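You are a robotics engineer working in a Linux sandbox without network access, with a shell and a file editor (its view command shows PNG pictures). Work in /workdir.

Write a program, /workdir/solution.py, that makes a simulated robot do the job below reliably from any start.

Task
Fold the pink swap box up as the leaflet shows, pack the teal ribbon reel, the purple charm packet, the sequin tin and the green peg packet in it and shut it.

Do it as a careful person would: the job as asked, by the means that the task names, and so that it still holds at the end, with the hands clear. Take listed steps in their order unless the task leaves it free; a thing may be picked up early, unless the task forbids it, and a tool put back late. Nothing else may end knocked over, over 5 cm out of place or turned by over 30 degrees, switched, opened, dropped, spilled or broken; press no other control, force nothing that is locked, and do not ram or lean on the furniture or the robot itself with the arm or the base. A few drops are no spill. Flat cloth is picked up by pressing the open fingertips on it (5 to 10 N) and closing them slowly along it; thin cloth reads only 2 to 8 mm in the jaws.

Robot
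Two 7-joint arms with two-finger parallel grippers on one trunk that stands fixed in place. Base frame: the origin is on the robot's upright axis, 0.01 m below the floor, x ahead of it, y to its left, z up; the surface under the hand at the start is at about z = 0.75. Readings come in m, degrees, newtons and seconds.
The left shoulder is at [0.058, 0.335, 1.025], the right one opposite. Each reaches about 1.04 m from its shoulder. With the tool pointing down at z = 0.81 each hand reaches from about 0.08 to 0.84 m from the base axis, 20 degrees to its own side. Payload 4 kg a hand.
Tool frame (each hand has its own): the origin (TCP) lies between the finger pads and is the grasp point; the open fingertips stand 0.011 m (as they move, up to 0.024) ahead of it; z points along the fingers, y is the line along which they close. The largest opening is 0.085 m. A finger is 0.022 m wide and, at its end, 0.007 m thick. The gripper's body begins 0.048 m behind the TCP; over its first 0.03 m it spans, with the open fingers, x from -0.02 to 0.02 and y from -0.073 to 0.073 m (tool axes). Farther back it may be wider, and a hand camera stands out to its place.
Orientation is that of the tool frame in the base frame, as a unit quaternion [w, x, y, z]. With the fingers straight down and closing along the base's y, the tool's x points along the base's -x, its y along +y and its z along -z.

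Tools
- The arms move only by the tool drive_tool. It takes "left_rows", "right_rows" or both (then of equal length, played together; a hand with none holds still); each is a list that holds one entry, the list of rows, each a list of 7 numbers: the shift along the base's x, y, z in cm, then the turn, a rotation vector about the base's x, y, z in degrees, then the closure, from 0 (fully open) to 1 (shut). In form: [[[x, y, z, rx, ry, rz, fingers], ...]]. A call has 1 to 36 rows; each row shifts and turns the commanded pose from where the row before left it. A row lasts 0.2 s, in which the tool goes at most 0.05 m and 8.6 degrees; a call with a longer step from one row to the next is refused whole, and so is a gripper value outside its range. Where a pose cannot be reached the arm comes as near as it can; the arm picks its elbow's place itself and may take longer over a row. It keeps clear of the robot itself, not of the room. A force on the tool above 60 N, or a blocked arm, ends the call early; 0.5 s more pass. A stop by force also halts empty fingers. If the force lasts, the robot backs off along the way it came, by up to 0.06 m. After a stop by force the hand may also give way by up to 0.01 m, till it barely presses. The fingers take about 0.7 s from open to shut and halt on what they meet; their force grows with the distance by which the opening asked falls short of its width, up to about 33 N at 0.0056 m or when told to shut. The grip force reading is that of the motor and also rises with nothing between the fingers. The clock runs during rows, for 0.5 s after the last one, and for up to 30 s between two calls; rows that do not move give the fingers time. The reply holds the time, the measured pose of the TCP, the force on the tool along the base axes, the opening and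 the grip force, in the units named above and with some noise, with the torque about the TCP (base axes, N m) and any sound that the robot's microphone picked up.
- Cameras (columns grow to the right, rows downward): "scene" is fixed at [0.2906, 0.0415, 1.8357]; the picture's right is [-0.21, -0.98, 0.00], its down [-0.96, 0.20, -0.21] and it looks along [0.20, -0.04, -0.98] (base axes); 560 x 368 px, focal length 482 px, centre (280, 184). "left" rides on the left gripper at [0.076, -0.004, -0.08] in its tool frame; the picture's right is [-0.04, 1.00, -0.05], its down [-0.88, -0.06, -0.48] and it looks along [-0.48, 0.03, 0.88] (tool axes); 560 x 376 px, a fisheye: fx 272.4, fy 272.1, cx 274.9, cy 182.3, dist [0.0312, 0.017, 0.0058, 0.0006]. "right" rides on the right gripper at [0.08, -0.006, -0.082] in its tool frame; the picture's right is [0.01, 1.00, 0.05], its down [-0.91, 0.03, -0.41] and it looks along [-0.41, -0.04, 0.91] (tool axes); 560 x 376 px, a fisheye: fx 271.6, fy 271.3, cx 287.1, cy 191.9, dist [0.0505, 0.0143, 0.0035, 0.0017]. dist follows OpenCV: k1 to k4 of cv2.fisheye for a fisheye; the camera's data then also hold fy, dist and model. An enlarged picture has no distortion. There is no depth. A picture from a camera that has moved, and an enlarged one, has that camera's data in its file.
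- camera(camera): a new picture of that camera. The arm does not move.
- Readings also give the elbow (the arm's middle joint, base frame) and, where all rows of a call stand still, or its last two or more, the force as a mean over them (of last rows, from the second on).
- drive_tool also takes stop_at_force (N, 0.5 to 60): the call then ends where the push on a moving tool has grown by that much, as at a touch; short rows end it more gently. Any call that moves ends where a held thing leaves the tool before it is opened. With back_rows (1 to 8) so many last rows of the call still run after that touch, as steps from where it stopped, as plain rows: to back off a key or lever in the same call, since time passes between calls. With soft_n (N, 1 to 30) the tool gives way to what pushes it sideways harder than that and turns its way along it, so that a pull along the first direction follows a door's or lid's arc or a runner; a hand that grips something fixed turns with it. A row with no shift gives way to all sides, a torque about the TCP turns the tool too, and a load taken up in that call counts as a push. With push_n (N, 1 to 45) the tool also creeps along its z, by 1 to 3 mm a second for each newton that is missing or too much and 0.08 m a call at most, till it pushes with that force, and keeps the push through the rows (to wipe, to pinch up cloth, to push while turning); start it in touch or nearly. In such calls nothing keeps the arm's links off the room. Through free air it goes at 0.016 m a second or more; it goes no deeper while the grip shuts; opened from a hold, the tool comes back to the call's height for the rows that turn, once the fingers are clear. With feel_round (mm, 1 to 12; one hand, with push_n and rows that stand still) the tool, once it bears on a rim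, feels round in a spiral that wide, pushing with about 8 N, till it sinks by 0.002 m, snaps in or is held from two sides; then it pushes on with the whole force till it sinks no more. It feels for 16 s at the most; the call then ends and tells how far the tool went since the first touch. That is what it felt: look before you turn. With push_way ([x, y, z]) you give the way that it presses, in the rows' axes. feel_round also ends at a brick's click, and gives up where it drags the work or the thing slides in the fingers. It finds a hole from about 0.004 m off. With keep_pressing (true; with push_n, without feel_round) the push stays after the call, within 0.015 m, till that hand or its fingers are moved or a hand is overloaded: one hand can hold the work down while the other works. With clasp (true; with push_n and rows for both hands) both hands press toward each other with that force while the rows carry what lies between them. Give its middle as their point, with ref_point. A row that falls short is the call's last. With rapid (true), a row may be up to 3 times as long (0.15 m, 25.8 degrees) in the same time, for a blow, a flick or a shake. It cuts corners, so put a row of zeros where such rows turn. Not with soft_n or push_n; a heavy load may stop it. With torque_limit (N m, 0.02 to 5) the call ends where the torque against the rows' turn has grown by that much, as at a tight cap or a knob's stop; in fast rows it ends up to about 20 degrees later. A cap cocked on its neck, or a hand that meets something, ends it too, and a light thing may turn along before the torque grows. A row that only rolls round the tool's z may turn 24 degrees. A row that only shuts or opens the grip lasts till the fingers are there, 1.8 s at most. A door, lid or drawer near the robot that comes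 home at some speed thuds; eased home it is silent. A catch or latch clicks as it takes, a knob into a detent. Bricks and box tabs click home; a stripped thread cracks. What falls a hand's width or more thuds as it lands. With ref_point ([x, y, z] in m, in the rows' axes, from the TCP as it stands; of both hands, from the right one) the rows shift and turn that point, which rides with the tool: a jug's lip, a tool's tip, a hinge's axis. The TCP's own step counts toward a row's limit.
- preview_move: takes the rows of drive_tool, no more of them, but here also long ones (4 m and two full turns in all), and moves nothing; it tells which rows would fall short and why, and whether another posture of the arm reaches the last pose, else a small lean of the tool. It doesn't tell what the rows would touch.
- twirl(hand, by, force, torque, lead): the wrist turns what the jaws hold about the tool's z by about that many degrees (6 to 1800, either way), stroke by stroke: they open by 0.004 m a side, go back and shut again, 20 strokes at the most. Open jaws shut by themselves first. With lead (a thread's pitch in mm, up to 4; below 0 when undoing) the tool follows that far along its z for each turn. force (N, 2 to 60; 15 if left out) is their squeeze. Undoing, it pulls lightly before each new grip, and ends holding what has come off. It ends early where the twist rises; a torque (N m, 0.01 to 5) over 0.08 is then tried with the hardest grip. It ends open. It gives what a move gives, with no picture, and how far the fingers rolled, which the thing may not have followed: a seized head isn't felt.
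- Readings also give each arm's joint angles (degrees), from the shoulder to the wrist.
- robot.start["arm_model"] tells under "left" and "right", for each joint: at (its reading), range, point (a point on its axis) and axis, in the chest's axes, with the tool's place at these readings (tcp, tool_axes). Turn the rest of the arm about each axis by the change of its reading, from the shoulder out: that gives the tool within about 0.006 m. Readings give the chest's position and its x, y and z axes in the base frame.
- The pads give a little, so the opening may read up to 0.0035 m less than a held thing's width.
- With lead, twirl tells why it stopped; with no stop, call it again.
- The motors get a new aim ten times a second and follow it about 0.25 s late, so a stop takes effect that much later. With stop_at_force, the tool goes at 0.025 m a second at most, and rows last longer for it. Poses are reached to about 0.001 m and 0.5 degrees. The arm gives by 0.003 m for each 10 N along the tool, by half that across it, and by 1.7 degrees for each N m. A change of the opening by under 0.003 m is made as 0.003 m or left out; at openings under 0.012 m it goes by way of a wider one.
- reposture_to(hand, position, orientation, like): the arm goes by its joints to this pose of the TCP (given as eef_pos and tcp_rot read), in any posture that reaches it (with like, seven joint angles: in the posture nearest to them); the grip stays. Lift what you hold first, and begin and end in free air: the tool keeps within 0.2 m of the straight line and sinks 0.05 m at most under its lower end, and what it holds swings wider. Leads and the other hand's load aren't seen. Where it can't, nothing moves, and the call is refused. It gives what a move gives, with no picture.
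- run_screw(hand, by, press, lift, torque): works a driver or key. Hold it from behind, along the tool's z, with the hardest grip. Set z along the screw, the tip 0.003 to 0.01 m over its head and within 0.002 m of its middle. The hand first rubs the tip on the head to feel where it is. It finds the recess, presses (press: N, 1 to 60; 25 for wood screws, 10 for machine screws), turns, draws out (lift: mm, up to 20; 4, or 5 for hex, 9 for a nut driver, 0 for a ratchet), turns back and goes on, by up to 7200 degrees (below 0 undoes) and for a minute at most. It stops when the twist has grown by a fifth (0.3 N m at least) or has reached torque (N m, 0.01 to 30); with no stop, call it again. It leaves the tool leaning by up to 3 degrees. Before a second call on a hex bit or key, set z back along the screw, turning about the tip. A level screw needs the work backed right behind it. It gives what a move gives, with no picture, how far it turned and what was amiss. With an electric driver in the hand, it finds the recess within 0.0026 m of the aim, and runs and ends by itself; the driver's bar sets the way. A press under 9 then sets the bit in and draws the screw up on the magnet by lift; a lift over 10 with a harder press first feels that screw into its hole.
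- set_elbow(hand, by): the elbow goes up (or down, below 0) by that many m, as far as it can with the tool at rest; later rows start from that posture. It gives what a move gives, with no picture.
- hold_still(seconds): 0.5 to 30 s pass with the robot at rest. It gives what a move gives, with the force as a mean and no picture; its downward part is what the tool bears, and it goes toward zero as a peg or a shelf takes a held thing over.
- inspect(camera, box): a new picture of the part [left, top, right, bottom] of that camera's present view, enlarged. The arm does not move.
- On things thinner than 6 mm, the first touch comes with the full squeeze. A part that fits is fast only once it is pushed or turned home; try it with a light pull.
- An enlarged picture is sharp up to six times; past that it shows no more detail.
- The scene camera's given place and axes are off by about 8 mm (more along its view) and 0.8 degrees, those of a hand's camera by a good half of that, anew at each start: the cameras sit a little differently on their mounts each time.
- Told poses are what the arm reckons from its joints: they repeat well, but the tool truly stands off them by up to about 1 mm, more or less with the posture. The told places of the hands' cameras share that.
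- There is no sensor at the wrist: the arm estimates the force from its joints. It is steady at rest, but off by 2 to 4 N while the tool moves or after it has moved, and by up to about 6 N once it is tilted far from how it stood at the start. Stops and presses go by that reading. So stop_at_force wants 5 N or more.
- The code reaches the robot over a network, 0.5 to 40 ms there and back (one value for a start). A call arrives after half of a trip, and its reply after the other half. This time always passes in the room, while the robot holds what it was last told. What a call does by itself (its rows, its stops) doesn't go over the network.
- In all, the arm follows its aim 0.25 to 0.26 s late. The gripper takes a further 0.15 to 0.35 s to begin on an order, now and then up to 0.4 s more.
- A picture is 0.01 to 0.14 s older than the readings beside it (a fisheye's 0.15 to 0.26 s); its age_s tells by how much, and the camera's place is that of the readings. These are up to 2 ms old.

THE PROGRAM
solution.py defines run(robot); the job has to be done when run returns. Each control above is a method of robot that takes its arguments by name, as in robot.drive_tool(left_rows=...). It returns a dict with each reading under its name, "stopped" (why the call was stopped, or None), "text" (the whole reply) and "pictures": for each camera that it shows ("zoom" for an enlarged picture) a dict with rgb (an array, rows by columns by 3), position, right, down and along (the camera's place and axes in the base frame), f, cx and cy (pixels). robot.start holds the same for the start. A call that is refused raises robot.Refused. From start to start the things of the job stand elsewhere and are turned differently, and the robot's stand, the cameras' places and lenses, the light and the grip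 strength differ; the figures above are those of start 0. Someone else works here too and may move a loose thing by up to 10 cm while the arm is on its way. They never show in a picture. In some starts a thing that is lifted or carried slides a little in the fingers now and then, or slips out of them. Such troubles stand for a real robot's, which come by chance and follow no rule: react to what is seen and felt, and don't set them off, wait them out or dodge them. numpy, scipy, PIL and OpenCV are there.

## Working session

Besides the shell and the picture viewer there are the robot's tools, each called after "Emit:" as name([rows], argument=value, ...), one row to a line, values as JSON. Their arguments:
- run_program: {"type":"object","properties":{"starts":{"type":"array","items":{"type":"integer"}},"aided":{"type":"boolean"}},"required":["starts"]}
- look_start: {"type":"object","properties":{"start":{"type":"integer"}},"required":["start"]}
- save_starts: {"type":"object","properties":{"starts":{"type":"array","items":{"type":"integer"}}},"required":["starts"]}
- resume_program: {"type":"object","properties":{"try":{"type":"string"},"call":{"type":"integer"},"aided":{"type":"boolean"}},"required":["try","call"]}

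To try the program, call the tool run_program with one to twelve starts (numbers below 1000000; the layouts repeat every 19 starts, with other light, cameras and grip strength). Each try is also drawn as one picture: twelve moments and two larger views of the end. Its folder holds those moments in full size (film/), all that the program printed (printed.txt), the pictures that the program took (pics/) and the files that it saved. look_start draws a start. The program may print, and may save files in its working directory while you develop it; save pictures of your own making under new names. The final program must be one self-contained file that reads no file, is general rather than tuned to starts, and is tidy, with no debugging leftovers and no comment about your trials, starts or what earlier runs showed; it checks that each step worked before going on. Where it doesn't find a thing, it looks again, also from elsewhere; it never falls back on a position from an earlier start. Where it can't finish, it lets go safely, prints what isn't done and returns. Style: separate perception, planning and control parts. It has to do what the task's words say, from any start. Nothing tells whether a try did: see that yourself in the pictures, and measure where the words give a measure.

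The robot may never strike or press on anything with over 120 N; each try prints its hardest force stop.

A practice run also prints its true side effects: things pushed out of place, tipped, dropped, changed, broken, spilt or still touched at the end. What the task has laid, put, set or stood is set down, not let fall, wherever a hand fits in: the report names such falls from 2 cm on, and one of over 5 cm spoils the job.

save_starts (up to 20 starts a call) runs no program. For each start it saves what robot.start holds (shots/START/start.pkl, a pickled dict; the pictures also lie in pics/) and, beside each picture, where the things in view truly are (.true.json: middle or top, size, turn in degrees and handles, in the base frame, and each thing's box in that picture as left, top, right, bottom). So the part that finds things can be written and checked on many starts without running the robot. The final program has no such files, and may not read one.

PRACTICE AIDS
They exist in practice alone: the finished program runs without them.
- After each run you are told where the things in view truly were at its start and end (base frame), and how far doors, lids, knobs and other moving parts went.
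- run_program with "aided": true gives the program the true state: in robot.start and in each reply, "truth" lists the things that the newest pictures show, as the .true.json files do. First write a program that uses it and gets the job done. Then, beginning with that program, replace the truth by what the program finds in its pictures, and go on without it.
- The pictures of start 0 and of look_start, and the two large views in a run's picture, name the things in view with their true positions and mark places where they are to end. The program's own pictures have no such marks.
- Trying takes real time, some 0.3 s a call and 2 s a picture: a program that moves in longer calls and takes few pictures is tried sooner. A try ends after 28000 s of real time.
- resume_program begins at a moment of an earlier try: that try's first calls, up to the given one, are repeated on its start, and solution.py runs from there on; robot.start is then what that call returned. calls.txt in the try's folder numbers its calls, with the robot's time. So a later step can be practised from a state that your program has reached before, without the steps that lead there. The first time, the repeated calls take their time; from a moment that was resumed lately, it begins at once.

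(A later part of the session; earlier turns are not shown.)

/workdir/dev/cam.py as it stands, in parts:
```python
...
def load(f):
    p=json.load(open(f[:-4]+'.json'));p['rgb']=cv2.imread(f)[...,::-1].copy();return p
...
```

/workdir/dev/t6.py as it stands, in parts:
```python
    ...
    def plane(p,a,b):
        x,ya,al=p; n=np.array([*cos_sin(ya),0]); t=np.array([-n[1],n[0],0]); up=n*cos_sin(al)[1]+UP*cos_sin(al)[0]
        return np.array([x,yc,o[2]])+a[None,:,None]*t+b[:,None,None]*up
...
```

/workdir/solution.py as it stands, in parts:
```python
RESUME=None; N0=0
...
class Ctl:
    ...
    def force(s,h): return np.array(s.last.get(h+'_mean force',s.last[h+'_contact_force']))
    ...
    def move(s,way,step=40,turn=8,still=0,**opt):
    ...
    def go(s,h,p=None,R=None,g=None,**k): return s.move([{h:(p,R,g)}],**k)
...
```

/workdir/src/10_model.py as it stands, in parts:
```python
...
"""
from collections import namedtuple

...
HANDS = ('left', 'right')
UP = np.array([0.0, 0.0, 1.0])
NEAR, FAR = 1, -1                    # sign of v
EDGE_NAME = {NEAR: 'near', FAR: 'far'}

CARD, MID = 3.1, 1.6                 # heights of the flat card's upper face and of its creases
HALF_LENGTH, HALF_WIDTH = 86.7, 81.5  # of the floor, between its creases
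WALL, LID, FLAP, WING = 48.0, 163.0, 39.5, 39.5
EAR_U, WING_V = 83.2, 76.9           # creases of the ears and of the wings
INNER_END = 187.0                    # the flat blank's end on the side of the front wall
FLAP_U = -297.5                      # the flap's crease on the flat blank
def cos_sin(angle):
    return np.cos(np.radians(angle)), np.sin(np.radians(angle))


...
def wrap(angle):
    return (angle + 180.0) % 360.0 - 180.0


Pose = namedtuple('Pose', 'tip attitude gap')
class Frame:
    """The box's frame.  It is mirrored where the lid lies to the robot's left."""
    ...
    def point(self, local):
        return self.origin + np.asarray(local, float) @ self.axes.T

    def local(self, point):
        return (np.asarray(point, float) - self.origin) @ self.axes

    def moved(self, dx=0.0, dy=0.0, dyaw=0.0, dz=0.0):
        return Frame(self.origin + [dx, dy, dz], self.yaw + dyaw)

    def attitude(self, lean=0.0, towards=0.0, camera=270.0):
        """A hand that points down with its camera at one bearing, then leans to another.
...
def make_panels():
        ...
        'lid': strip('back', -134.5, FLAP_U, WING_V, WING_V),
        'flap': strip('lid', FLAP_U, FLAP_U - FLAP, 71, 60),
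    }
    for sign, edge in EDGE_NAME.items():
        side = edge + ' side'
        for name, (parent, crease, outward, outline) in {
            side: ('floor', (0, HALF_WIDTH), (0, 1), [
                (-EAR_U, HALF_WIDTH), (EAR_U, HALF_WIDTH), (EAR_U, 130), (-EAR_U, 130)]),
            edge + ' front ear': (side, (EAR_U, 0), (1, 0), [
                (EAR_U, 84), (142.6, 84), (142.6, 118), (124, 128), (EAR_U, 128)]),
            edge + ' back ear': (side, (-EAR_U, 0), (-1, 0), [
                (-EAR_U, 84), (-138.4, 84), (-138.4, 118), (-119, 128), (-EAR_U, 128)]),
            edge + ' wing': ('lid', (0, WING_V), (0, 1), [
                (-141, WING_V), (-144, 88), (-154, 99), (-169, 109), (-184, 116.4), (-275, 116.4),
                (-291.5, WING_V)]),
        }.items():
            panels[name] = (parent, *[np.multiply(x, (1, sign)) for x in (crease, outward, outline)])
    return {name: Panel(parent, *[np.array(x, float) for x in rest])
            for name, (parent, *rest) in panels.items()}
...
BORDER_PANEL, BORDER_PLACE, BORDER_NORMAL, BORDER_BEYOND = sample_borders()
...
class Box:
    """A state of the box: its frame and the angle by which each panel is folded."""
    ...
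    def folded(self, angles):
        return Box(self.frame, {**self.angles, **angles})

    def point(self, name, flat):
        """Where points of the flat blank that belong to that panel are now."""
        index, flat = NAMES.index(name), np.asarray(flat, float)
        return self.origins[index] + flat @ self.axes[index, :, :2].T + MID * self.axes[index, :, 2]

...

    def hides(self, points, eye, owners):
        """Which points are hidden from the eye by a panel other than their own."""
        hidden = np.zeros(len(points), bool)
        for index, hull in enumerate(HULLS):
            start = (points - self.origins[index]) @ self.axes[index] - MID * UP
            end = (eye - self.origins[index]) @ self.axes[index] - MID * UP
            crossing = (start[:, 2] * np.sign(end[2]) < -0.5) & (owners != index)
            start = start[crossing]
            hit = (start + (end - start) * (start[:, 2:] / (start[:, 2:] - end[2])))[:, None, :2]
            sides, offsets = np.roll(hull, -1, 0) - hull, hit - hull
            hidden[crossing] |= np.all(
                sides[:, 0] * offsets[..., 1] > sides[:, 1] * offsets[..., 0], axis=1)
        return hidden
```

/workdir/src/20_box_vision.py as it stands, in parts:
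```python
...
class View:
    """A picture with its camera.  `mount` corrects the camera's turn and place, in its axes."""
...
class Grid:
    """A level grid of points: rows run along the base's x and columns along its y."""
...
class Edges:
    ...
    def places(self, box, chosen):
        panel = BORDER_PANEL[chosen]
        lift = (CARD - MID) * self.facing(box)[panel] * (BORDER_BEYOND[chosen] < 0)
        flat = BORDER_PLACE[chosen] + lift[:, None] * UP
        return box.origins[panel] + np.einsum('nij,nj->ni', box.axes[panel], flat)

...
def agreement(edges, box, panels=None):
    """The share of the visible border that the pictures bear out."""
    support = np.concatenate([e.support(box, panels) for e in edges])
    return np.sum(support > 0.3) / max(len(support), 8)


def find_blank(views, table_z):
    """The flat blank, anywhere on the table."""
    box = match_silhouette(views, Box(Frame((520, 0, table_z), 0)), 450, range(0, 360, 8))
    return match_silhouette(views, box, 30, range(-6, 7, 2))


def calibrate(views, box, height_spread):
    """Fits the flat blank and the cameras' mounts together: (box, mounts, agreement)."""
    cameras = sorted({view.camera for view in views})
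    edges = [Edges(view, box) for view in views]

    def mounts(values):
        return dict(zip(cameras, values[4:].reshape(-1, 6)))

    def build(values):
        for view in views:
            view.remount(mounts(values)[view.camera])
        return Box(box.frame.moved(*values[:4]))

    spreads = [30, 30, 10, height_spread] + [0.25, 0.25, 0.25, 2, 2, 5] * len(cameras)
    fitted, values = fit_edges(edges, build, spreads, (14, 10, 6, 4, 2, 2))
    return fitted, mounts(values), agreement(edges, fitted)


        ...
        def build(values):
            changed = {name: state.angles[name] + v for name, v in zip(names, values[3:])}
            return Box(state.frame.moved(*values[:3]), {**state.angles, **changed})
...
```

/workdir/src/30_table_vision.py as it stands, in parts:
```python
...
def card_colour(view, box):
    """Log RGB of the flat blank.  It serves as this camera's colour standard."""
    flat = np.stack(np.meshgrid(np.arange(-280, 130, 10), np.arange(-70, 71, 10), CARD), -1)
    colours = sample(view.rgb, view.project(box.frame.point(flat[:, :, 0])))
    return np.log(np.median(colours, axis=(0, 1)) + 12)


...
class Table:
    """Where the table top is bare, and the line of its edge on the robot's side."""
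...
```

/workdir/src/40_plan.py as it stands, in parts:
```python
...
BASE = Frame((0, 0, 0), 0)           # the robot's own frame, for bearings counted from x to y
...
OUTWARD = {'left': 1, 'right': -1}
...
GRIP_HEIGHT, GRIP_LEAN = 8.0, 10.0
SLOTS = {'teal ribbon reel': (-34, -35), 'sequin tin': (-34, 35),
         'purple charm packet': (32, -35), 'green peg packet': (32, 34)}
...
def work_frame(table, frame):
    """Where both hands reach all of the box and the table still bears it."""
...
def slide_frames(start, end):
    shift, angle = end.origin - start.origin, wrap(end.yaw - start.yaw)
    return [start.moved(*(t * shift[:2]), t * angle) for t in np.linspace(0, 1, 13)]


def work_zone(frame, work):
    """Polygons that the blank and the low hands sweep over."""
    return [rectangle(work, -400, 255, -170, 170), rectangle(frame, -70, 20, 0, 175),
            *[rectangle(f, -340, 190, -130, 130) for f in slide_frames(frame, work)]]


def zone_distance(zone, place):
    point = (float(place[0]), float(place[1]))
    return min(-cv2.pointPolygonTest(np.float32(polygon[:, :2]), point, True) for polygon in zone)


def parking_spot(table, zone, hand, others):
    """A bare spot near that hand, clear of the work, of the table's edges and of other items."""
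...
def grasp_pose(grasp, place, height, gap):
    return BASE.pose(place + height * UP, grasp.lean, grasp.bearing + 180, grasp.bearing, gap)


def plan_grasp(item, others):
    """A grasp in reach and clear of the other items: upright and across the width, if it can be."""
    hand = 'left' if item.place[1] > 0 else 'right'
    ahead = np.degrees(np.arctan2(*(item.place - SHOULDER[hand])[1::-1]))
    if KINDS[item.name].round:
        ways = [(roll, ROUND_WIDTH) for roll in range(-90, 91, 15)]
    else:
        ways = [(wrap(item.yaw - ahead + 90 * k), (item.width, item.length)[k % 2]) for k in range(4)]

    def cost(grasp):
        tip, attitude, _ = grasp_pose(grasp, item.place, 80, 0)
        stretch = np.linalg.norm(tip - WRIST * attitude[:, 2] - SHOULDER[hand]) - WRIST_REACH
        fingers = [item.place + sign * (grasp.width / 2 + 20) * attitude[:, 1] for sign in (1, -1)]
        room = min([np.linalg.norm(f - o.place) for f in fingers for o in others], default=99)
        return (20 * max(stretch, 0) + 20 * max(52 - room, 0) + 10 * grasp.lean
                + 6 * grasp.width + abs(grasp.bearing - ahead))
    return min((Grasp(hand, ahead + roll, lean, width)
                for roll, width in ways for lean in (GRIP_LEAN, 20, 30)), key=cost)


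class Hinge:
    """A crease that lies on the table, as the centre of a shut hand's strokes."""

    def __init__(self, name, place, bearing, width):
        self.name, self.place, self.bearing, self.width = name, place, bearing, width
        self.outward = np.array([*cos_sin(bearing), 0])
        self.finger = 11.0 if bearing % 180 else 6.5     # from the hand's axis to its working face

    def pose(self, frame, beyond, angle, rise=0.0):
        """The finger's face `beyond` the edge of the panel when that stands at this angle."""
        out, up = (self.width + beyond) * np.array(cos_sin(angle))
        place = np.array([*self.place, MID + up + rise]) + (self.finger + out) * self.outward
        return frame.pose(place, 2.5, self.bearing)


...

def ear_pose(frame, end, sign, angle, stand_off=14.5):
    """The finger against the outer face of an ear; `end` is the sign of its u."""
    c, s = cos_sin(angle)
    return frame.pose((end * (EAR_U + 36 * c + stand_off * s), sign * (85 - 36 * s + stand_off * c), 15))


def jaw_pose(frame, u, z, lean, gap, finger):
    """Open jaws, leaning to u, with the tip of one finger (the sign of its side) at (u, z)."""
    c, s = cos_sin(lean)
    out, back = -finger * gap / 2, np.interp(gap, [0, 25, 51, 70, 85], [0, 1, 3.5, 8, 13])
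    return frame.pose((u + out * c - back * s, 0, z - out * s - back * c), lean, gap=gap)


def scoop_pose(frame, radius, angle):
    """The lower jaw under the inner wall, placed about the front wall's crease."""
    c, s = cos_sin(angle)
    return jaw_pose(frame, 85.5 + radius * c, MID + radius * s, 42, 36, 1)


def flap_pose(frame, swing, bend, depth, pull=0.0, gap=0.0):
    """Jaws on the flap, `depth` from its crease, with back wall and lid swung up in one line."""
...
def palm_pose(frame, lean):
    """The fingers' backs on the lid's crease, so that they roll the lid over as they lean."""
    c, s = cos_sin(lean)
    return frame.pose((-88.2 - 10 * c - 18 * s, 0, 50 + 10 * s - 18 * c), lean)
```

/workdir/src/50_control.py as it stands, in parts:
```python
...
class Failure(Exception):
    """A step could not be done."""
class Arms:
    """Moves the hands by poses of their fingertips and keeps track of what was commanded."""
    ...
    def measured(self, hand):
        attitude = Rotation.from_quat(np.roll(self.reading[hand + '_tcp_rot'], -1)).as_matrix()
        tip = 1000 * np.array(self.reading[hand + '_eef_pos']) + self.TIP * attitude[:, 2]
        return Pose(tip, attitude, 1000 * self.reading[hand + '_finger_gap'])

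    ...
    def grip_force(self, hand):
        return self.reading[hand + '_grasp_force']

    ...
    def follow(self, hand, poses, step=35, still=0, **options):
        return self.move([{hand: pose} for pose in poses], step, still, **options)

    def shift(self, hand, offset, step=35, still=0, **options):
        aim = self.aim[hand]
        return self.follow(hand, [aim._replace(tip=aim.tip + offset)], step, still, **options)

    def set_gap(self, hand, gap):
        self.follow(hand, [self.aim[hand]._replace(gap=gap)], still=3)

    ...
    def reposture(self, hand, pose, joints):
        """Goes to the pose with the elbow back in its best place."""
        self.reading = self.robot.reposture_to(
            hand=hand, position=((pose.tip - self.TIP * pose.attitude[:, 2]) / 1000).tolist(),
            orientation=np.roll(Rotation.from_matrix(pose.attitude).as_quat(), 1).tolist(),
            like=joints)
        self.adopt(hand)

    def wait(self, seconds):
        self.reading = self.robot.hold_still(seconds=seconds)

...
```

```bash
cd /workdir && python3 - <<'EOF'
p='/workdir/src/40_plan.py'; s=open(p).read()
s=s.replace('''def plan_grasp(item, others):
    """A grasp in reach and clear of the other items: upright and across the width, if it can be."""
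''','''def plan_grasp(item, others, box):
    """A grasp in reach and clear of other things: upright and across the width, if it can be."""
    walls = box.standing_points()
''')
s=s.replace('''        room = min([np.linalg.norm(f - o.place) for f in fingers for o in others], default=99)
        return (20 * max(stretch, 0) + 20 * max(52 - room, 0) + 10 * grasp.lean
''','''        room = min([np.linalg.norm(f - o.place) - 32 for f in fingers for o in others]
                   + [np.linalg.norm((walls - f)[:, :2], axis=1).min(initial=99) for f in fingers])
        return (20 * max(stretch, 0) + 20 * max(20 - room, 0) + 10 * grasp.lean
''')
a=s.index('class Hinge:'); b=s.index('def ear_pose')
s=s[:a]+'''class Hinge(namedtuple('Hinge', 'name u v bearing width')):
    """A point on a crease that lies on the table, as the centre of a shut hand's strokes."""

    @property
    def outward(self):
        return np.array([*cos_sin(self.bearing), 0])

    def pose(self, frame, beyond, angle, rise=0.0):
        """The fingers' face `beyond` the edge of the panel when that stands at this angle."""
        face = 11.0 if self.bearing % 180 else 6.5
        out, up = (self.width + beyond) * np.array(cos_sin(angle))
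        return frame.pose((self.u, self.v, MID + up + rise) + (face + out) * self.outward,
                          2.5, self.bearing)

    def edge_height(self, box):
        edge = (self.u, self.v) + self.width * self.outward[:2]
        return box.frame.local(box.point(self.name, edge))[2]


def side_hinge(sign, u):
    return Hinge(EDGE_NAME[sign] + ' side', u, sign * HALF_WIDTH, 90 * sign, WALL)


def wing_hinge(sign, u):
    return Hinge(EDGE_NAME[sign] + ' wing', u, sign * WING_V, 90 * sign, WING - 1)


FRONT_END = Hinge('inner', 137, 0, 0, INNER_END - 137)
BACK_END = Hinge('flap', FLAP_U, 0, 180, FLAP)


'''+s[b:]
open(p,'w').write(s)
p='/workdir/src/10_model.py'; s=open(p).read()
s=s.replace('''    def hides(self''','''    def standing_points(self):
        """The points of the panels' borders that are off the table."""
        points = self.origins[BORDER_PANEL] + np.einsum(
            'nij,nj->ni', self.axes[BORDER_PANEL], BORDER_PLACE)
        return points[points[:, 2] > self.frame.origin[2] + 10]

    def hides(self''',1)
open(p,'w').write(s)
p='/workdir/src/20_box_vision.py'; s=open(p).read()
s=s.replace("return fitted, mounts(values), agreement(edges, fitted)","return fitted, mounts(values), min(agreement([e], fitted) for e in edges)")
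s=s.replace("(box, mounts, agreement).","(box, mounts, least agreement).")
open(p,'w').write(s)
EOF
cat > src/60_skills.py <<'EOF'

class Worker:
    """What the robot knows of the scene, and the skills that the steps are made of."""

    def __init__(self, robot):
        self.arms = Arms(robot)
        self.box = self.table = self.work = None
        self.mounts, self.standards, self.items = {}, {}, {}

    @property
    def frame(self):
        return self.box.frame

    def hand_at(self, end):
        """The hand on the side of the box's FRONT or BACK."""
        return HANDS[end * self.frame.side < 0]

    def others(self, name):
        return [item for item in self.items.values() if item.name != name]

    def travel(self, hand, pose, height=70):
        return self.arms.travel(hand, pose, self.frame.origin[2] + height)

    def stroke(self, hand, points, lean, step, **options):
        """Moves the shut hand through (u, z) points in the box's middle plane."""
        poses = [self.frame.pose((u, 0, z), lean) for u, z in points]
        return self.arms.follow(hand, poses, step, **options)

    def rest(self, *hands):
        for hand in hands or HANDS:
            home = BASE.pose((440, 370 * OUTWARD[hand], self.frame.origin[2] + 230), camera=0)
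            self.travel(hand, home, 230)
            self.arms.reposture(hand, home, [0, 15, 0, 95, 0, 70, 0])

    # ---- looking

    def view(self, hand):
        picture = self.arms.robot.camera(camera=hand)['pictures'][hand]
        return View(hand, picture, self.mounts.get(hand))

    def overviews(self):
        """Pairs of pictures of the whole table, each pair from other places."""
        arms = self.arms
        for x, y in ((420, 300), (500, 200), (360, 420)):
            level = max(1130, *[aim.tip[2] for aim in arms.aim.values()])
            for place in (None, (x, y)):
                arms.move([{hand: Pose(np.array([*(aim.tip[:2] if place is None else (x, y * OUTWARD[hand])), level]),
                                       aim.attitude, 0) for hand, aim in arms.aim.items()}])
            for hand in HANDS:
                arms.reposture(hand, BASE.pose((x, y * OUTWARD[hand], 1150), 30, 180, 0),
                               [0, 0, 0, 80, 0, 70, 0])
            yield [self.view(hand) for hand in HANDS]

    def look(self, end, u, ranges=None):
        """The hand at that end looks from above `u` and measures the box's place and angles."""
        hand = self.hand_at(end)
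        for further, height in ((0, 150), (40, 220), (90, 180)):
            vantage = self.frame.pose((u + end * further, 15, height), 25, 90 - 45 * end)
            self.travel(hand, vantage, 115)
            box, fit = track_box([self.view(hand)], self.box, ranges or {})
            if fit > 0.3:
                self.box = box
                return box.angles
        raise Failure('the box cannot be made out')

    def note_items(self, views, names, grid):
        """Looks for these items on the grid and returns the names of those not found."""
        found = {name: find_item(views, self.standards, name, grid) for name in names}
        self.items.update({name: item for name, item in found.items() if item})
        return [name for name in names if not found[name]]

    def search(self, names, first_views=()):
        """Looks for these items all over the table."""
        grid = Grid((580, 0, self.frame.origin[2]), 350, 720, 2.5)
        for views in itertools.chain(first_views, self.overviews()):
            names = self.note_items(views, names, grid)
            if not names:
                return
        raise Failure('not found: ' + ', '.join(names))

    # ---- working the card

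    def feel_surface(self, hand, place):
        """The height of what lies under that place."""
        arms = self.arms
        self.travel(hand, BASE.pose(place + 25 * UP, camera=0))
        for _ in range(4):
            arms.shift(hand, -35 * UP, 4, stop_at_force=7)
            arms.shift(hand, -4 * UP, still=2)
            if arms.measured(hand).tip[2] - arms.aim[hand].tip[2] > 2:
                return arms.measured(hand).tip[2]
        raise Failure('the table was not felt')

    def pin(self, end, u, lean=38, aside=0, check=True):
        """The hand at that end holds the card down at `u`, leaning out of the other's way."""
        arms, hand = self.arms, self.hand_at(end)
        towards = 90 - end * (90 - aside)
        for _ in range(3):
            high, low, pressed = (self.frame.pose((u, 0, z), lean, towards) for z in (60, 14, -12))
            self.travel(hand, high)
            landed = arms.follow(hand, [low], 5, stop_at_force=12) and arms.follow(hand, [pressed], 4, 2)
            if landed:               # give way sideways, so that the card does not creep
                arms.shift(hand, arms.force(hand) * (0.55, 0.55, 0), still=2)
                if not check:
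                    return
            self.look(-end, u - 165 * end)
            if landed and np.linalg.norm(self.frame.local(arms.measured(hand).tip) - (u, 0, 7)) < 15:
                return
            self.unpin(end)
        raise Failure('the card could not be held down')

    def unpin(self, end):
        hand = self.hand_at(end)
        self.arms.shift(hand, 28 * UP, 7)
        self.arms.shift(hand, 55 * UP, 20)

    def lift_edge(self, end, hinge, ranges):
        """Pushes on the edge of a flat panel and lifts it by friction, till a finger fits under."""
        arms, hand = self.arms, self.hand_at(end)
        top, eased = (48, 12) if hinge.bearing % 180 else (60, 8)
        for push in (18, 22, 26, 26):
            frame = self.frame
            self.travel(hand, hinge.pose(frame, 6, 0, 8))
            unloaded = arms.force(hand)
            arms.follow(hand, [hinge.pose(frame, 6, 0, -3), hinge.pose(frame, 0, 0, -3),
                               hinge.pose(frame, -12, 0, -4.5)], 3, 2)
            felt = (arms.force(hand) - unloaded) @ frame.axes @ hinge.outward
            depth = 12 + np.clip((push - felt) / 1.1, 0, 12)
            arms.follow(hand, [hinge.pose(frame, -depth, 0, -4.5)], 3, 1)
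            arms.follow(hand, [hinge.pose(frame, -np.interp(a, (12, top), (depth, eased)), a, -1)
                               for a in range(0, top + 1, 4)], 4)
            arms.follow(hand, [hinge.pose(frame, 9, top - 10), hinge.pose(frame, 15, top / 2)], 8)
            self.look(end, hinge.u + end * (140 if hinge.bearing % 180 else 10), ranges)
            if hinge.edge_height(self.box) > 11:
                return
        raise Failure(f'the {hinge.name} did not come up')

    def fold_up(self, end, hinge, sweep, ranges):
        """Sweeps a lifted panel far over and holds it there, so that it springs back to upright."""
        arms, hand = self.arms, self.hand_at(end)
        for _ in range(3):
            frame = self.frame
            self.travel(hand, hinge.pose(frame, 5, 0, 1))
            arms.follow(hand, [hinge.pose(frame, -8, 0)]
                        + [hinge.pose(frame, -11, a) for a in np.linspace(10, sweep, 17)], 7)
            arms.wait(10)
            arms.follow(hand, [hinge.pose(frame, -11, a) for a in np.linspace(sweep, 50, 7)], 12)
            angle = self.look(end, hinge.u + end * 120, ranges)[hinge.name]
            if angle > 83:
                return
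            sweep = min(sweep + 92 - angle, 174)
        if angle < 76:
            raise Failure(f'the {hinge.name} does not stay up')

    def fold_ear(self, end, sign, sweep):
        arms, hand = self.arms, self.hand_at(end)
        self.travel(hand, ear_pose(self.frame, end, sign, -35, 30))
        arms.follow(hand, [ear_pose(self.frame, end, sign, a) for a in np.linspace(-35, sweep, 19)], 8, 5)
        arms.follow(hand, [ear_pose(self.frame, end, sign, a) for a in np.linspace(sweep, 55, 8)], 12)

    # ---- handling the items

    def holds(self, hand):
        return self.arms.measured(hand).gap > max(self.arms.aim[hand].gap + 0.5, 15)

    def squeeze(self, hand, width):
        """Shuts the jaws little by little, no further than it takes to hold the item."""
        for gap in np.arange(width - 3, width - 16, -3.5):
            self.arms.set_gap(hand, gap)
            if self.holds(hand) and self.arms.grip_force(hand) > 12:
                return True
        return False

    def sight(self, grasp, item):
        """Finds the item anew: from just above it, from further off, or anywhere on the table."""
        grid = Grid(item.place, 160, 160, 1.5)
        for back, height in ((0, 60), (90, 150)):
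            place = item.place - back * np.array([*cos_sin(grasp.bearing), 0])
            self.travel(grasp.hand, grasp_pose(grasp, place, height, Arms.OPEN))
            if not self.note_items([self.view(grasp.hand)], [item.name], grid):
                return
        self.search([item.name])
        self.rest()

    def pick(self, name):
        """Takes hold of the item and returns the grasp."""
        arms = self.arms
        for _ in range(6):
            expected = self.items[name]
            approach = plan_grasp(expected, self.others(name), self.box)
            self.sight(approach, expected)
            item = self.items[name]
            grasp = plan_grasp(item, self.others(name), self.box)
            if grasp.hand != approach.hand:
                self.rest(approach.hand)
            if np.linalg.norm(item.place - expected.place) > 15:
                continue
            above, around = (grasp_pose(grasp, item.place, z, min(grasp.width + 22, Arms.OPEN))
                             for z in (28, GRIP_HEIGHT))
            self.travel(grasp.hand, above, 60)
            if arms.follow(grasp.hand, [around], 5, stop_at_force=10) and self.squeeze(grasp.hand, grasp.width):
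                return grasp
            arms.set_gap(grasp.hand, above.gap)
            arms.follow(grasp.hand, [above], 10)
        raise Failure(f'the {name} could not be picked up')

    def put_down(self, name, hand, pose):
        """Carries the held item to that pose and lets go.  False if it did not get there."""
        arms = self.arms
        pose = pose._replace(gap=arms.aim[hand].gap)
        height = 66 if len(self.box.standing_points()) else 40
        start, above = (p._replace(tip=np.array([*p.tip[:2], self.frame.origin[2] + height]))
                        for p in (arms.aim[hand], pose))
        arms.follow(hand, [start], 12)
        arrived = False
        if self.holds(hand) and arms.follow(hand, [above], 30, 1) and self.holds(hand):
            arms.follow(hand, [pose._replace(tip=pose.tip - 1.5 * UP)], 5, stop_at_force=8)
            arrived = self.holds(hand) and arms.measured(hand).tip[2] < pose.tip[2] + 7
        place = np.array([*arms.measured(hand).tip[:2], self.frame.origin[2]])
        self.items[name] = self.items[name]._replace(
            place=place, yaw=np.degrees(np.arctan2(*arms.aim[hand].attitude[1::-1, 0])))
        arms.set_gap(hand, arms.measured(hand).gap + 8)
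        arms.shift(hand, (above.tip[2] - arms.aim[hand].tip[2]) * UP, 12)
        return arrived

    def park(self, name, grasp, zone):
        spot = parking_spot(self.table, zone, grasp.hand, self.others(name))
        lengthwise = not KINDS[name].round and grasp.width == self.items[name].length
        bearing = 45 * OUTWARD[grasp.hand] * lengthwise
        self.put_down(name, grasp.hand, grasp_pose(grasp._replace(bearing=bearing), spot, GRIP_HEIGHT, 0))

EOF
cat > src/70_job.py <<'EOF'

# ======================================================================================
# The job
# ======================================================================================

class Job(Worker):
    """The steps, in the leaflet's order."""

    def survey(self):
        for views in self.overviews():
            self.box, self.mounts, fit = calibrate(views, find_blank(views, ROUGH_TABLE_Z), 10)
            if fit < 0.25:
                continue
            middle, close_views = self.frame.point((-70, 0, 0)), []
            for hand, sign in OUTWARD.items():
                for height, camera in ((220, 0), (160, -95 * sign)):
                    place = np.minimum(middle, (520, np.inf, np.inf)) + (-40, 70 * sign, height)
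                    self.travel(hand, BASE.pose(place, 10, 180, camera))
                    close_views.append(self.view(hand))
                if hand == HANDS[-1]:
                    error = self.feel_surface(hand, middle) - CARD - middle[2]
                self.rest(hand)
            self.box, self.mounts, fit = calibrate(views + close_views, Box(self.frame.moved(dz=error)), 0.01)
            if fit > 0.35:
                break
        else:
            raise Failure('the flat box was not found')
        self.standards = {view.camera: card_colour(view, self.box) for view in views}
        self.table = Table(views, self.box)
        self.work = work_frame(self.table, self.frame)
        self.search(list(KINDS), [views])

    def make_room(self):
        zone = work_zone(self.frame, self.work)
        for _ in range(10):
            item = min(self.items.values(), key=lambda item: zone_distance(zone, item.place))
            if zone_distance(zone, item.place) > 45:
                return
            grasp = self.pick(item.name)
            self.park(item.name, grasp, zone)
            self.rest(grasp.hand)
        raise Failure('items stay in the way')

    def raise_side(self, sign, end):
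        edge = EDGE_NAME[sign]
        self.pin(-end, -15 * end, aside=15 * (self.frame.origin[0] > 590))
        self.lift_edge(end, side_hinge(sign, 0), {edge + ' side': (0, 70)})
        self.fold_up(end, side_hinge(sign, 25 * end), 160, {
            edge + ' side': (10, 120), edge + ' front ear': (-60, 20), edge + ' back ear': (-60, 20)})

    def raise_near_side(self):
        self.raise_side(NEAR, BACK)
        self.unpin(FRONT)
        self.rest(self.hand_at(FRONT))

    def slide_to_work_place(self):
        """Draws the blank into place by its raised side."""
        arms, hand = self.arms, self.hand_at(BACK)
        for _ in range(3):
            self.look(BACK, -60)
            if (np.linalg.norm(self.work.origin - self.frame.origin) < 20
                    and abs(wrap(self.work.yaw - self.frame.yaw)) < 5):
                return self.rest(hand)
            place = self.frame.local(self.box.point('near side', (0, 105)))
            way = [frame.pose(place, camera=0) for frame in slide_frames(self.frame, self.work)]
            self.travel(hand, Pose(way[0].tip + 35 * UP, way[0].attitude, 40))
            if arms.shift(hand, -35 * UP, 5, stop_at_force=12):
                arms.set_gap(hand, 0)
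                arms.follow(hand, way, 15, 1)
                arms.set_gap(hand, 40)
        raise Failure('the blank could not be drawn into place')

    def raise_far_side(self):
        self.raise_side(FAR, FRONT)

    def fold_ears(self):
        for end, word, sweep, least in ((FRONT, 'front', 145, 62), (BACK, 'back', 158, 68)):
            if end == BACK:
                self.unpin(BACK)
                self.rest()
                self.pin(FRONT, 20)
            ears = {f'{edge} {word} ear': sign for sign, edge in EDGE_NAME.items()}
            for _ in range(3):
                for name, sign in ears.items():
                    if self.box.angles[name] < least:
                        self.fold_ear(end, sign, sweep)
                angles = self.look(end, 150 * end, {**SIDES_UP, **dict.fromkeys(ears, (-40, 110))})
                if all(angles[name] >= least for name in ears):
                    break
            else:
                raise Failure(f'the {word} ears do not stay in')
        self.unpin(FRONT)
        self.rest()

    def raise_front_wall(self):
        arms, hand = self.arms, self.hand_at(FRONT)
        self.pin(BACK, -25, 30)
        self.lift_edge(FRONT, FRONT_END, {'inner': (0, 70)})
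        frame = self.frame
        self.travel(hand, scoop_pose(frame, 118, 6))
        arms.follow(hand, [scoop_pose(frame, 107, 1.8), scoop_pose(frame, 86.5, 2.2)], 5)
        arms.follow(hand, [scoop_pose(frame, np.interp(a, (3, 50), (86, 72)), a) for a in range(5, 96, 5)], 8, 5)
        arms.follow(hand, [*[scoop_pose(frame, 72, a) for a in (80, 65, 50)], scoop_pose(frame, 110, 35)], 12)
        if self.look(FRONT, 170, {'front': (0, 90), 'inner': (0, 70)})['front'] < 25:
            raise Failure('the front wall did not come up')

    def fold_wall_top(self):
        hand = self.hand_at(FRONT)
        self.travel(hand, self.frame.pose((185, 0, 50), 15))
        self.stroke(hand, [(140, 46), (115, 60), (95, 65), (80, 63)], 15, 5)
        self.stroke(hand, [(75, 57), (72, 52), (64, 50), (63, 43), (63, 37)], 0, 5)
        self.stroke(hand, [(66, 53), (77, 55), (77, 33)], 0, 5)
        self.stroke(hand, [(77, 58), (95, 66), (115, 62), (160, 55)], 0, 10)
        self.box = self.box.folded({'top': 45})
        self.look(FRONT, 170, {'front': (20, 90), 'inner': (-20, 90)})

    def tuck_inner_wall(self):
        arms, hand, frame = self.arms, self.hand_at(FRONT), self.frame

        def jaws(*rows):
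            for row in rows:
                arms.follow(hand, [jaw_pose(frame, *row, BACK)], 6, 1)

        self.travel(hand, jaw_pose(frame, 140, 66, 25, 42, BACK))
        arms.follow(hand, [jaw_pose(frame, *row, 42, BACK)
                           for row in ((100, 68, 25), (70, 64, 20), (53, 50, 15), (48, 33, 5))], 6)
        jaws((53, 24, 0, 36), (60, 19, 0, 29), (66, 15, 0, 23), (71, 12, 0, 18), (75, 14, 0, 14), (79, 18, 0, 7))
        for _ in range(4):
            if arms.measured(hand).gap < 12:
                break
            jaws((79, 10, 0, 7), (79, 20, 0, 7))
        jaws((75, 17, 0, 17), (70, 17, 0, 27))
        arms.shift(hand, 50 * UP, 15)
        arms.set_gap(hand, 0)
        self.stroke(hand, [(81, 55), (81, 41)], 0, 4, still=2)
        self.stroke(hand, [(81, 70)], 0, 10)
        self.box = self.box.folded({'front': 90, 'top': 90, 'inner': 90, 'near front ear': 90, 'far front ear': 90})
        if self.look(FRONT, 150, {**SIDES_UP, 'front': (40, 100)})['front'] < 80:
            raise Failure('the inner wall is not locked')
        self.unpin(BACK)
        self.rest()

    def hold_flap(self, bend, depth):
        """Pinches the flap and finds the pull that keeps back wall and lid taut."""
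        arms, hand = self.arms, self.hand_at(BACK)
        arms.set_gap(hand, 0)
        arms.follow(hand, [flap_pose(self.frame, 0, bend, depth, 9)], 4, 2)
        slack = flap_pose(self.frame, 0, bend, depth).tip - arms.measured(hand).tip
        return 5 + slack @ self.frame.axes[:, 0]

    def raise_back_wall(self):
        arms, hand = self.arms, self.hand_at(BACK)
        self.pin(FRONT, -30, aside=35)
        self.lift_edge(BACK, BACK_END, {'flap': (0, 70)})
        frame = self.frame
        self.travel(hand, jaw_pose(frame, -352, 14, -42, 36, BACK))
        arms.follow(hand, [jaw_pose(frame, u, 5, -42, 36, BACK) for u in (-344, -324)], 5)
        self.pull = self.hold_flap(48, 20)
        arms.follow(hand, [flap_pose(frame, a, np.interp(a, (0, 90), (48, 15)), 20, self.pull)
                           for a in range(3, 94, 3)], 12, 10)

    def fold_flap_and_wings(self):
        arms, hand, frame = self.arms, self.hand_at(BACK), self.frame
        arms.follow(hand, [flap_pose(frame, a, np.interp(a, (0, 90), (75, 15)), 20, self.pull)
                           for a in range(90, -1, -5)], 20)
        self.unpin(FRONT)
        self.pin(FRONT, -190, 33, check=False)
        arms.set_gap(hand, 30)
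        arms.follow(hand, [flap_pose(frame, 0, 60, 60, gap=30)], 12)
        self.look(BACK, -350, {'flap': (10, 100)})
        frame = self.frame
        self.travel(hand, BACK_END.pose(frame, 8, 20))
        arms.follow(hand, [BACK_END.pose(frame, -10, a) for a in np.linspace(25, 115, 10)], 8, 5)
        arms.follow(hand, [BACK_END.pose(frame, -10, a) for a in np.linspace(115, 30, 5)], 12)
        self.look(BACK, -350, {'flap': (10, 100)})
        for sign, edge in EDGE_NAME.items():
            self.lift_edge(BACK, wing_hinge(sign, -212), {edge + ' wing': (0, 70)})
            self.fold_up(BACK, wing_hinge(sign, -235), 163, {edge + ' wing': (10, 120)})
        self.unpin(FRONT)
        self.rest()

    def is_packed(self, name):
        return np.all(abs(self.frame.local(self.items[name].place)[:2]) < 50)

    def pack(self):
        for _ in range(12):
            missing = [name for name in SLOTS if not self.is_packed(name)]
            if not missing:
                return
            name = missing[0]
            self.look(FRONT, 60)
            self.rest(self.hand_at(FRONT))
            grasp = self.pick(name)
            if grasp.lean == GRIP_LEAN and (KINDS[name].round or grasp.width == self.items[name].width):
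                pose = self.frame.pose((*SLOTS[name], CARD + GRIP_HEIGHT), GRIP_LEAN, 90)
                self.put_down(name, grasp.hand, pose)
                self.sight(grasp._replace(bearing=0), self.items[name])
            else:
                self.park(name, grasp, work_zone(self.frame, self.work))
            self.rest(grasp.hand)
        raise Failure('not packed: ' + ', '.join(missing))

    def stand_lid_up(self):
        arms, hand = self.arms, self.hand_at(BACK)
        self.travel(self.hand_at(FRONT), self.frame.pose((83, 0, 60), 20, 45))
        arms.follow(self.hand_at(FRONT), [self.frame.pose((83, 0, 42), 20, 45)], 4, 2)
        bend = self.look(BACK, -300, {'back': (0, 20), 'lid': (-10, 20), 'flap': (30, 110)})['flap']
        frame = self.frame
        self.travel(hand, flap_pose(frame, 0, bend, 60, gap=30))
        arms.follow(hand, [flap_pose(frame, 0, bend, 14, gap=30)], 10)
        pull = self.hold_flap(bend, 14)
        arms.follow(hand, [flap_pose(frame, a, bend, 14, pull) for a in range(5, 71, 5)], 12)
        arms.wait(10)
        arms.follow(hand, [flap_pose(frame, a, bend, 14, pull) for a in range(65, 49, -5)], 15)
        arms.set_gap(hand, 25)
        arms.follow(hand, [flap_pose(frame, 50, bend, 60, gap=25)], 15)
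        self.travel(hand, frame.pose((-340, 0, 100), -52), 240)
        self.unpin(FRONT)
        self.box = self.box.folded({'back': 25, 'lid': 15})
        self.look(FRONT, 60, {'back': (0, 60), 'lid': (0, 50), 'flap': (30, 110)})

    def shut_lid(self):
        arms, frame, front, back = self.arms, self.frame, self.hand_at(FRONT), self.hand_at(BACK)
        self.travel(front, frame.pose((104, 0, 36), 45))
        self.stroke(front, [(92, 34)], 45, 5)
        self.stroke(back, [(-330, 20), (-145, 12)], -52, 15)
        self.stroke(back, [(-128, 15), (-118, 24), (-106, 31), (-95, 33), (-87, 33)], -52, 6)
        arms.follow(back, [palm_pose(frame, lean) for lean in (-30, -15, 0, 10, 20)], 6)
        self.stroke(front, [(135, 36)], 45, 15)
        arms.follow(back, [palm_pose(frame, lean) for lean in (30, 38)], 6)
        self.stroke(front, [(170, 80)], 60, 15, still=2)
        self.box = self.box.folded({'back': 90, 'lid': 74, 'near back ear': 90, 'far back ear': 90})
        self.box, fit = track_box([self.view(front)], self.box, {'lid': (50, 90), 'flap': (30, 110)})
        z = self.frame.local(self.box.point('flap', (FLAP_U - FLAP, 0)))[2]
        self.stroke(front, [(135, z), (112, z - 2)], 70, 15)
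        self.stroke(front, [(u, max(62, z - drop)) for u, drop in ((100, 2), (95, 3), (88, 5), (82, 7), (76, 8))], 70, 5)
        arms.move([{back: palm_pose(frame, lean), front: self.frame.pose((u, 0, 61), 70)}
                   for lean, u in ((42, 77), (45, 82))], 6)
        self.stroke(front, [(110, 64), (140, 64)], 70, 10)
        self.stroke(front, [(120, 105), (66, 105)], 60, 15)
        self.stroke(front, [(66, 48)], 60, 5, still=3)
        arms.shift(back, frame.axes @ (-30, 0, 30))
        self.stroke(front, [(66, 90)], 60, 10)
        self.rest()
        self.box = self.box.folded({'lid': 90, 'flap': 90})
        self.look(FRONT, 170, {'lid': (50, 96)})


STEPS = (
    ('find the things', Job.survey),
    ('make room', Job.make_room),
    ('fold the near side up', Job.raise_near_side),
    ('draw the blank into reach', Job.slide_to_work_place),
    ('fold the far side up', Job.raise_far_side),
    ('fold the ears in', Job.fold_ears),
    ('fold the front wall up', Job.raise_front_wall),
    ('fold the wall top over', Job.fold_wall_top),
    ('lock the inner wall', Job.tuck_inner_wall),
    ('fold the back wall up', Job.raise_back_wall),
    ('fold the flap and the wings in', Job.fold_flap_and_wings),
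    ('pack the box', Job.pack),
    ('stand the lid up', Job.stand_lid_up),
    ('shut the lid', Job.shut_lid),
)


def run(robot):
    job = Job(robot)
    for index, (_, step) in enumerate(STEPS):
        try:
            step(job)
        except (Failure, robot.Refused) as reason:
            print(f'Stopped: {reason}. Not done: ' + '; '.join(name for name, _ in STEPS[index:]))
            return
EOF
python3 - <<'EOF'
p='/workdir/src/10_model.py'; s=open(p).read()
s=s.replace("from collections import namedtuple","import itertools\nfrom collections import namedtuple")
s=s.replace("NEAR, FAR = 1, -1 ","FRONT, BACK = 1, -1                  # sign of u\nNEAR, FAR = 1, -1 ")
s=s.replace("EDGE_NAME = {NEAR: 'near', FAR: 'far'}\n","EDGE_NAME = {NEAR: 'near', FAR: 'far'}\nSIDES_UP = {'near side': (60, 115), 'far side': (60, 115)}\nROUGH_TABLE_Z = 745.0\n")
open(p,'w').write(s)
EOF
cat > dev/debug.py <<'EOF'

# ---------------- dev only ----------------
import pickle,base64,json,sys,traceback
TN={'front wall':'front','wall top':'top','inner wall':'inner','back wall':'back','lid':'lid','lid flap':'flap'}
def short(n): return n if ' ' not in n else ''.join(w[0] for w in n.split()).upper()
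class Proxy:
    def __init__(s,r): s.r=r; s.start=r.start; s.Refused=r.Refused; s.n=N0; s.T={}; s.job=None; s.old={}; s.take(r.start); s.looks=[]
    def take(s,r):
        s.T.update({t['name'].replace('pink swap box ',''):t for t in r.get('truth') or []})
    def angles(s):
        b=s.T.get('pink swap box')
        if not b: return {}
        side=Frame((0,0,0),b['yaw']-90).side; o={}
        for n,t in s.T.items():
            if 'now' in t: o[TN.get(n) or n.replace('lid ','').replace('right','near' if side>0 else 'far').replace('left','far' if side>0 else 'near')]=t['now']
        return o
    def err(s,F):
        b=s.T.get('pink swap box')
        if not b: return ''
        d=F.local(np.array(b['centre'])*1000-[0,0,1.5]); return '[%.0f %.0f %.0f y%.0f%s]'%(*d,wrap(b['yaw']-90-F.yaw),' t%s'%b['tilt'] if b.get('tilt') else '')
    def __getattr__(s,name):
        def f(**k):
            s.n+=1; r=getattr(s.r,name)(**k); s.take(r)
            if name=='camera': return r
            for l in r['text'].split('\n'):
                if not l.startswith(('left_','right_','time_s','chest','left joints','right joints','stops so far','head pan')) and 'as was asked' not in l and 'cx and cy' not in l and l and l!='taken': print('   >',l[:170])
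            J=s.job; A=J.arms; A.reading=r
            fr=[f for f in traceback.extract_stack()[:-1] if hasattr(Job,f.name) and f.name not in('travel','stroke')]
            a={n:round(v) for n,v in s.angles().items()}; ch=' '.join(f'{short(n)}={v}' for n,v in a.items() if abs(v-s.old.get(n,0))>1)
            s.old.update({n:v for n,v in a.items() if abs(v-s.old.get(n,0))>1})
            F=J.frame if J.box else BASE; g=lambda v:','.join('%.0f'%x for x in v)
            hs=[h for h in HANDS if h+'_rows' in k or k.get('hand')==h]
            print(s.n,fr[-1].name if fr else '',' '.join(f"{h[0]} {g(F.local(A.measured(h).tip))} e {g((A.measured(h).tip-A.aim[h].tip)@F.axes)} F {g(A.force(h)@F.axes)}"+(' g%.1f/%.0f'%(A.measured(h).gap,A.grip_force(h)) if A.measured(h).gap>1 else '') for h in hs),'STOP' if r.get('stopped') else '',s.err(F),ch)
            return r
        return f
_track=track_box
def track_box(views,box,ranges):
    b,fit=_track(views,box,ranges); a=PX.angles()
    print(PX.n,'LOOK fit %.2f'%fit,PX.err(b.frame),'moved %.0f'%np.linalg.norm(b.frame.origin-box.frame.origin),' '.join('%s %.0f/%s'%(short(n),b.angles[n],'%.0f'%a[n] if n in a else '') for n in ranges))
    PX.looks.append(dict(n=PX.n,cams=[v.camera for v in views],mounts=PX.job.mounts,prior=(box.frame.origin,box.frame.yaw,box.angles),ranges=ranges,truth=a,tb=PX.T.get('pink swap box'),res=(b.frame.origin,b.frame.yaw,b.angles),fit=fit))
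    pickle.dump(PX.looks,open('looks.pkl','wb'))
    return b,fit
_fi=find_item
def find_item(views,standards,name,grid):
    it=_fi(views,standards,name,grid); t=PX.T.get(name)
    print(PX.n,'ITEM',name,None if it is None else '%s q%.2f %.0fx%.0f yaw %.0f'%(it.place[:2].round(),it.quality,it.length,it.width,it.yaw%180),t and (t['centre'],t['size'],t['yaw']%180,t['tilt']))
    return it
_cal=calibrate
def calibrate(*a):
    r=_cal(*a); print(PX.n,'CAL %.2f'%r[2],PX.err(r[0].frame),r[0].frame.origin.round(1)); return r
def freeze(x):
    if isinstance(x,tuple) and hasattr(x,'_fields'): return ('@nt',type(x).__name__,[freeze(v) for v in x])
    if isinstance(x,dict): return {k:freeze(v) for k,v in x.items()}
    if isinstance(x,Grid): return ('@grid',(x.points[0,0]+x.points[-1,-1])/2,*(x.points[-1,-1]-x.points[0,0])[:2]/2+.01,x.step)
    if isinstance(x,(Frame,Box,Table)): return ('@ob',type(x).__name__,freeze(x.__dict__))
    return x
def thaw(x):
    if isinstance(x,dict): return {k:thaw(v) for k,v in x.items()}
    if isinstance(x,tuple) and x and isinstance(x[0],str):
        if x[0]=='@nt': return globals()[x[1]](*map(thaw,x[2]))
        if x[0]=='@grid': return Grid(*x[1:])
        if x[0]=='@ob': o=object.__new__(globals()[x[1]]); o.__dict__.update(thaw(x[2])); return o
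    return x
def run(robot):
    global PX
    PX=Proxy(robot); job=PX.job=Job(PX); saved={}; on=not RESUME
    if RESUME:
        d=thaw(pickle.loads(zlib.decompress(base64.b64decode(RESUME)))); job.arms.aim=d.pop('aim'); job.__dict__.update(d)
    for name,step in STEPS:
        on=on or step.__name__==FIRST
        if not on: continue
        if step.__name__==UNTIL: break
        saved[step.__name__]=(PX.n,base64.b64encode(zlib.compress(pickle.dumps(freeze({**{k:v for k,v in job.__dict__.items() if k!='arms'},'aim':job.arms.aim})))).decode())
        json.dump(saved,open('states.json','w'))
        print('==',step.__name__,PX.n,'t',job.arms.reading['time_s'])
        try: step(job)
        except (Failure,robot.Refused) as e: print('FAIL',step.__name__,e); break
    print('END',' '.join('%s=%.0f'%(short(n),v) for n,v in PX.angles().items()))
    print('\n'*2500)
EOF
cat > dev/build.py <<'EOF'
import sys,glob,json
# build.py final | build.py dev [until] [run first]
s=''.join(open(f).read() for f in sorted(glob.glob('/workdir/src/*.py'))).rstrip()+'\n'
if sys.argv[1]=='dev':
    a=sys.argv[2:]+[None]*3; N,R=0,None
    if a[1]: N,R=json.load(open(glob.glob(f'/workdir/runs/{a[1]}*/states.json')[0]))[a[2]]; print('resume at call',N)
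    s+=f'import zlib\nUNTIL={a[0]!r}; FIRST={a[2]!r}; N0={N}; RESUME={R!r}\n'+open('/workdir/dev/debug.py').read()
open('/workdir/solution.py','w').write(s); compile(s,'solution.py','exec')
EOF
python3 dev/build.py dev && python3 -c "import solution" && python3 -m pyflakes solution.py 2>&1 | head
```

```text
python3.13: No module named pyflakes
```

Emit:
run_program(starts=[0], aided=true)

```text
start 0: the program ran to its end; ended at 934 s after 468 calls; force stops 5, the hardest at 71 N; side effects: none; picture: runs/047_start0/film.png
truly, at the start (base frame, m): pink swap box middle [0.48, 0.058, 0.751], turned -176.0 degrees; teal ribbon reel middle [0.595, 0.382, 0.759], turned 146.0 degrees; pink swap box inside top [0.48, 0.057, 0.753], turned -176.0 degrees; purple charm packet middle [0.643, -0.376, 0.759], turned -118.0 degrees; sequin tin middle [0.426, 0.412, 0.76], turned 52.0 degrees; green peg packet middle [0.497, -0.311, 0.758], turned 176.0 degrees; pink swap box wall top middle [0.471, 0.196, 0.751], turned to -0.0 degrees (shut 90.0, open 0.0); pink swap box inner wall middle [0.47, 0.223, 0.751], turned to 0.0 degrees (shut 90.0, open 0.0); pink swap box front wall middle [0.473, 0.169, 0.751], turned to -0.0 degrees (shut 90.0, open 0.0); pink swap box left front ear middle [0.578, 0.177, 0.751], turned to -0.0 degrees (shut 90.0, open 0.0); pink swap box right front ear middle [0.368, 0.164, 0.751], turned to -0.0 degrees (shut 90.0, open 0.0); pink swap box right lid wing middle [0.398, -0.167, 0.751], turned to 0.0 degrees (shut 90.0, open 0.0); pink swap box lid middle [0.493, -0.158, 0.751], turned to 0.0 degrees (shut 90.0, open 0.0); pink swap box left side middle [0.585, 0.065, 0.751], turned to 0.0 degrees (shut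 90.0, open 0.0); pink swap box lid flap middle [0.5, -0.258, 0.751], turned to 0.0 degrees (shut 90.0, open 0.0); pink swap box right back ear middle [0.382, -0.058, 0.751], turned to 0.0 degrees (shut 90.0, open 0.0)
truly, at the end (base frame, m): pink swap box middle [0.433, 0.105, 0.751], turned -175.0 degrees; teal ribbon reel middle [0.484, 0.072, 0.762], turned 148.0 degrees; pink swap box inside top [0.433, 0.103, 0.753], turned -175.0 degrees; purple charm packet middle [0.47, 0.135, 0.762], turned -173.0 degrees; sequin tin middle [0.396, 0.048, 0.763], turned 47.0 degrees; green peg packet middle [0.388, 0.127, 0.761], turned -177.0 degrees; pink swap box wall top middle [0.425, 0.188, 0.8], turned to 87.3 degrees (shut 90.0, open 0.0); pink swap box front wall middle [0.425, 0.191, 0.776], turned to 89.4 degrees (shut 90.0, open 0.0); pink swap box inner wall middle [0.426, 0.184, 0.776], turned to 91.8 degrees (shut 90.0, open 0.0); pink swap box right front ear middle [0.373, 0.183, 0.776], turned to 89.6 degrees (shut 90.0, open 0.0); pink swap box left front ear middle [0.478, 0.193, 0.776], turned to 89.6 degrees (shut 90.0, open 0.0); pink swap box right side middle [0.352, 0.098, 0.776], turned to 89.8 degrees (shut 90.0, open 0.0); pink swap box left side middle [0.514, 0.112, 0.776], turned to 89.3 degrees (shut 90.0, open 0.0); pink swap box right back ear middle [0.386, 0.015, 0.775], turned to 84.8 degrees (shut 90.0, open 0.0); pink swap box lid flap middle [0.458, -0.178, 0.846], turned to 62.3 degrees (shut 90.0, open 0.0); pink swap box left back ear middle [0.495, 0.025, 0.776], turned to 84.9 degrees (shut 90.0, open 0.0)
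truly, parts that move: pink swap box wall top turns from 90 (shut) to 0 (open) degrees: -0 at the start, -0 to 97.2 on the way, 87.3 at the end; pink swap box inner wall turns from 90 (shut) to 0 (open) degrees: 0 at the start, 0 to 109.1 on the way, 91.8 at the end; pink swap box front wall turns from 90 (shut) to 0 (open) degrees: -0 at the start, -0 to 93.8 on the way, 89.4 at the end; pink swap box left front ear turns from 90 (shut) to 0 (open) degrees: -0 at the start, -27.9 to 147.3 on the way, 89.6 at the end; pink swap box right front ear turns from 90 (shut) to 0 (open) degrees: -0 at the start, -63.2 to 145.4 on the way, 89.6 at the end; pink swap box right lid wing turns from 90 (shut) to 0 (open) degrees: 0 at the start, 0 to 163.3 on the way, 97.5 at the end; pink swap box lid turns from 90 (shut) to 0 (open) degrees: 0 at the start, -2.1 to 31.6 on the way, 12 at the end; pink swap box left side turns from 90 (shut) to 0 (open) degrees: 0 at the start, 0 to 146.6 on the way, 89.3 at the end
```

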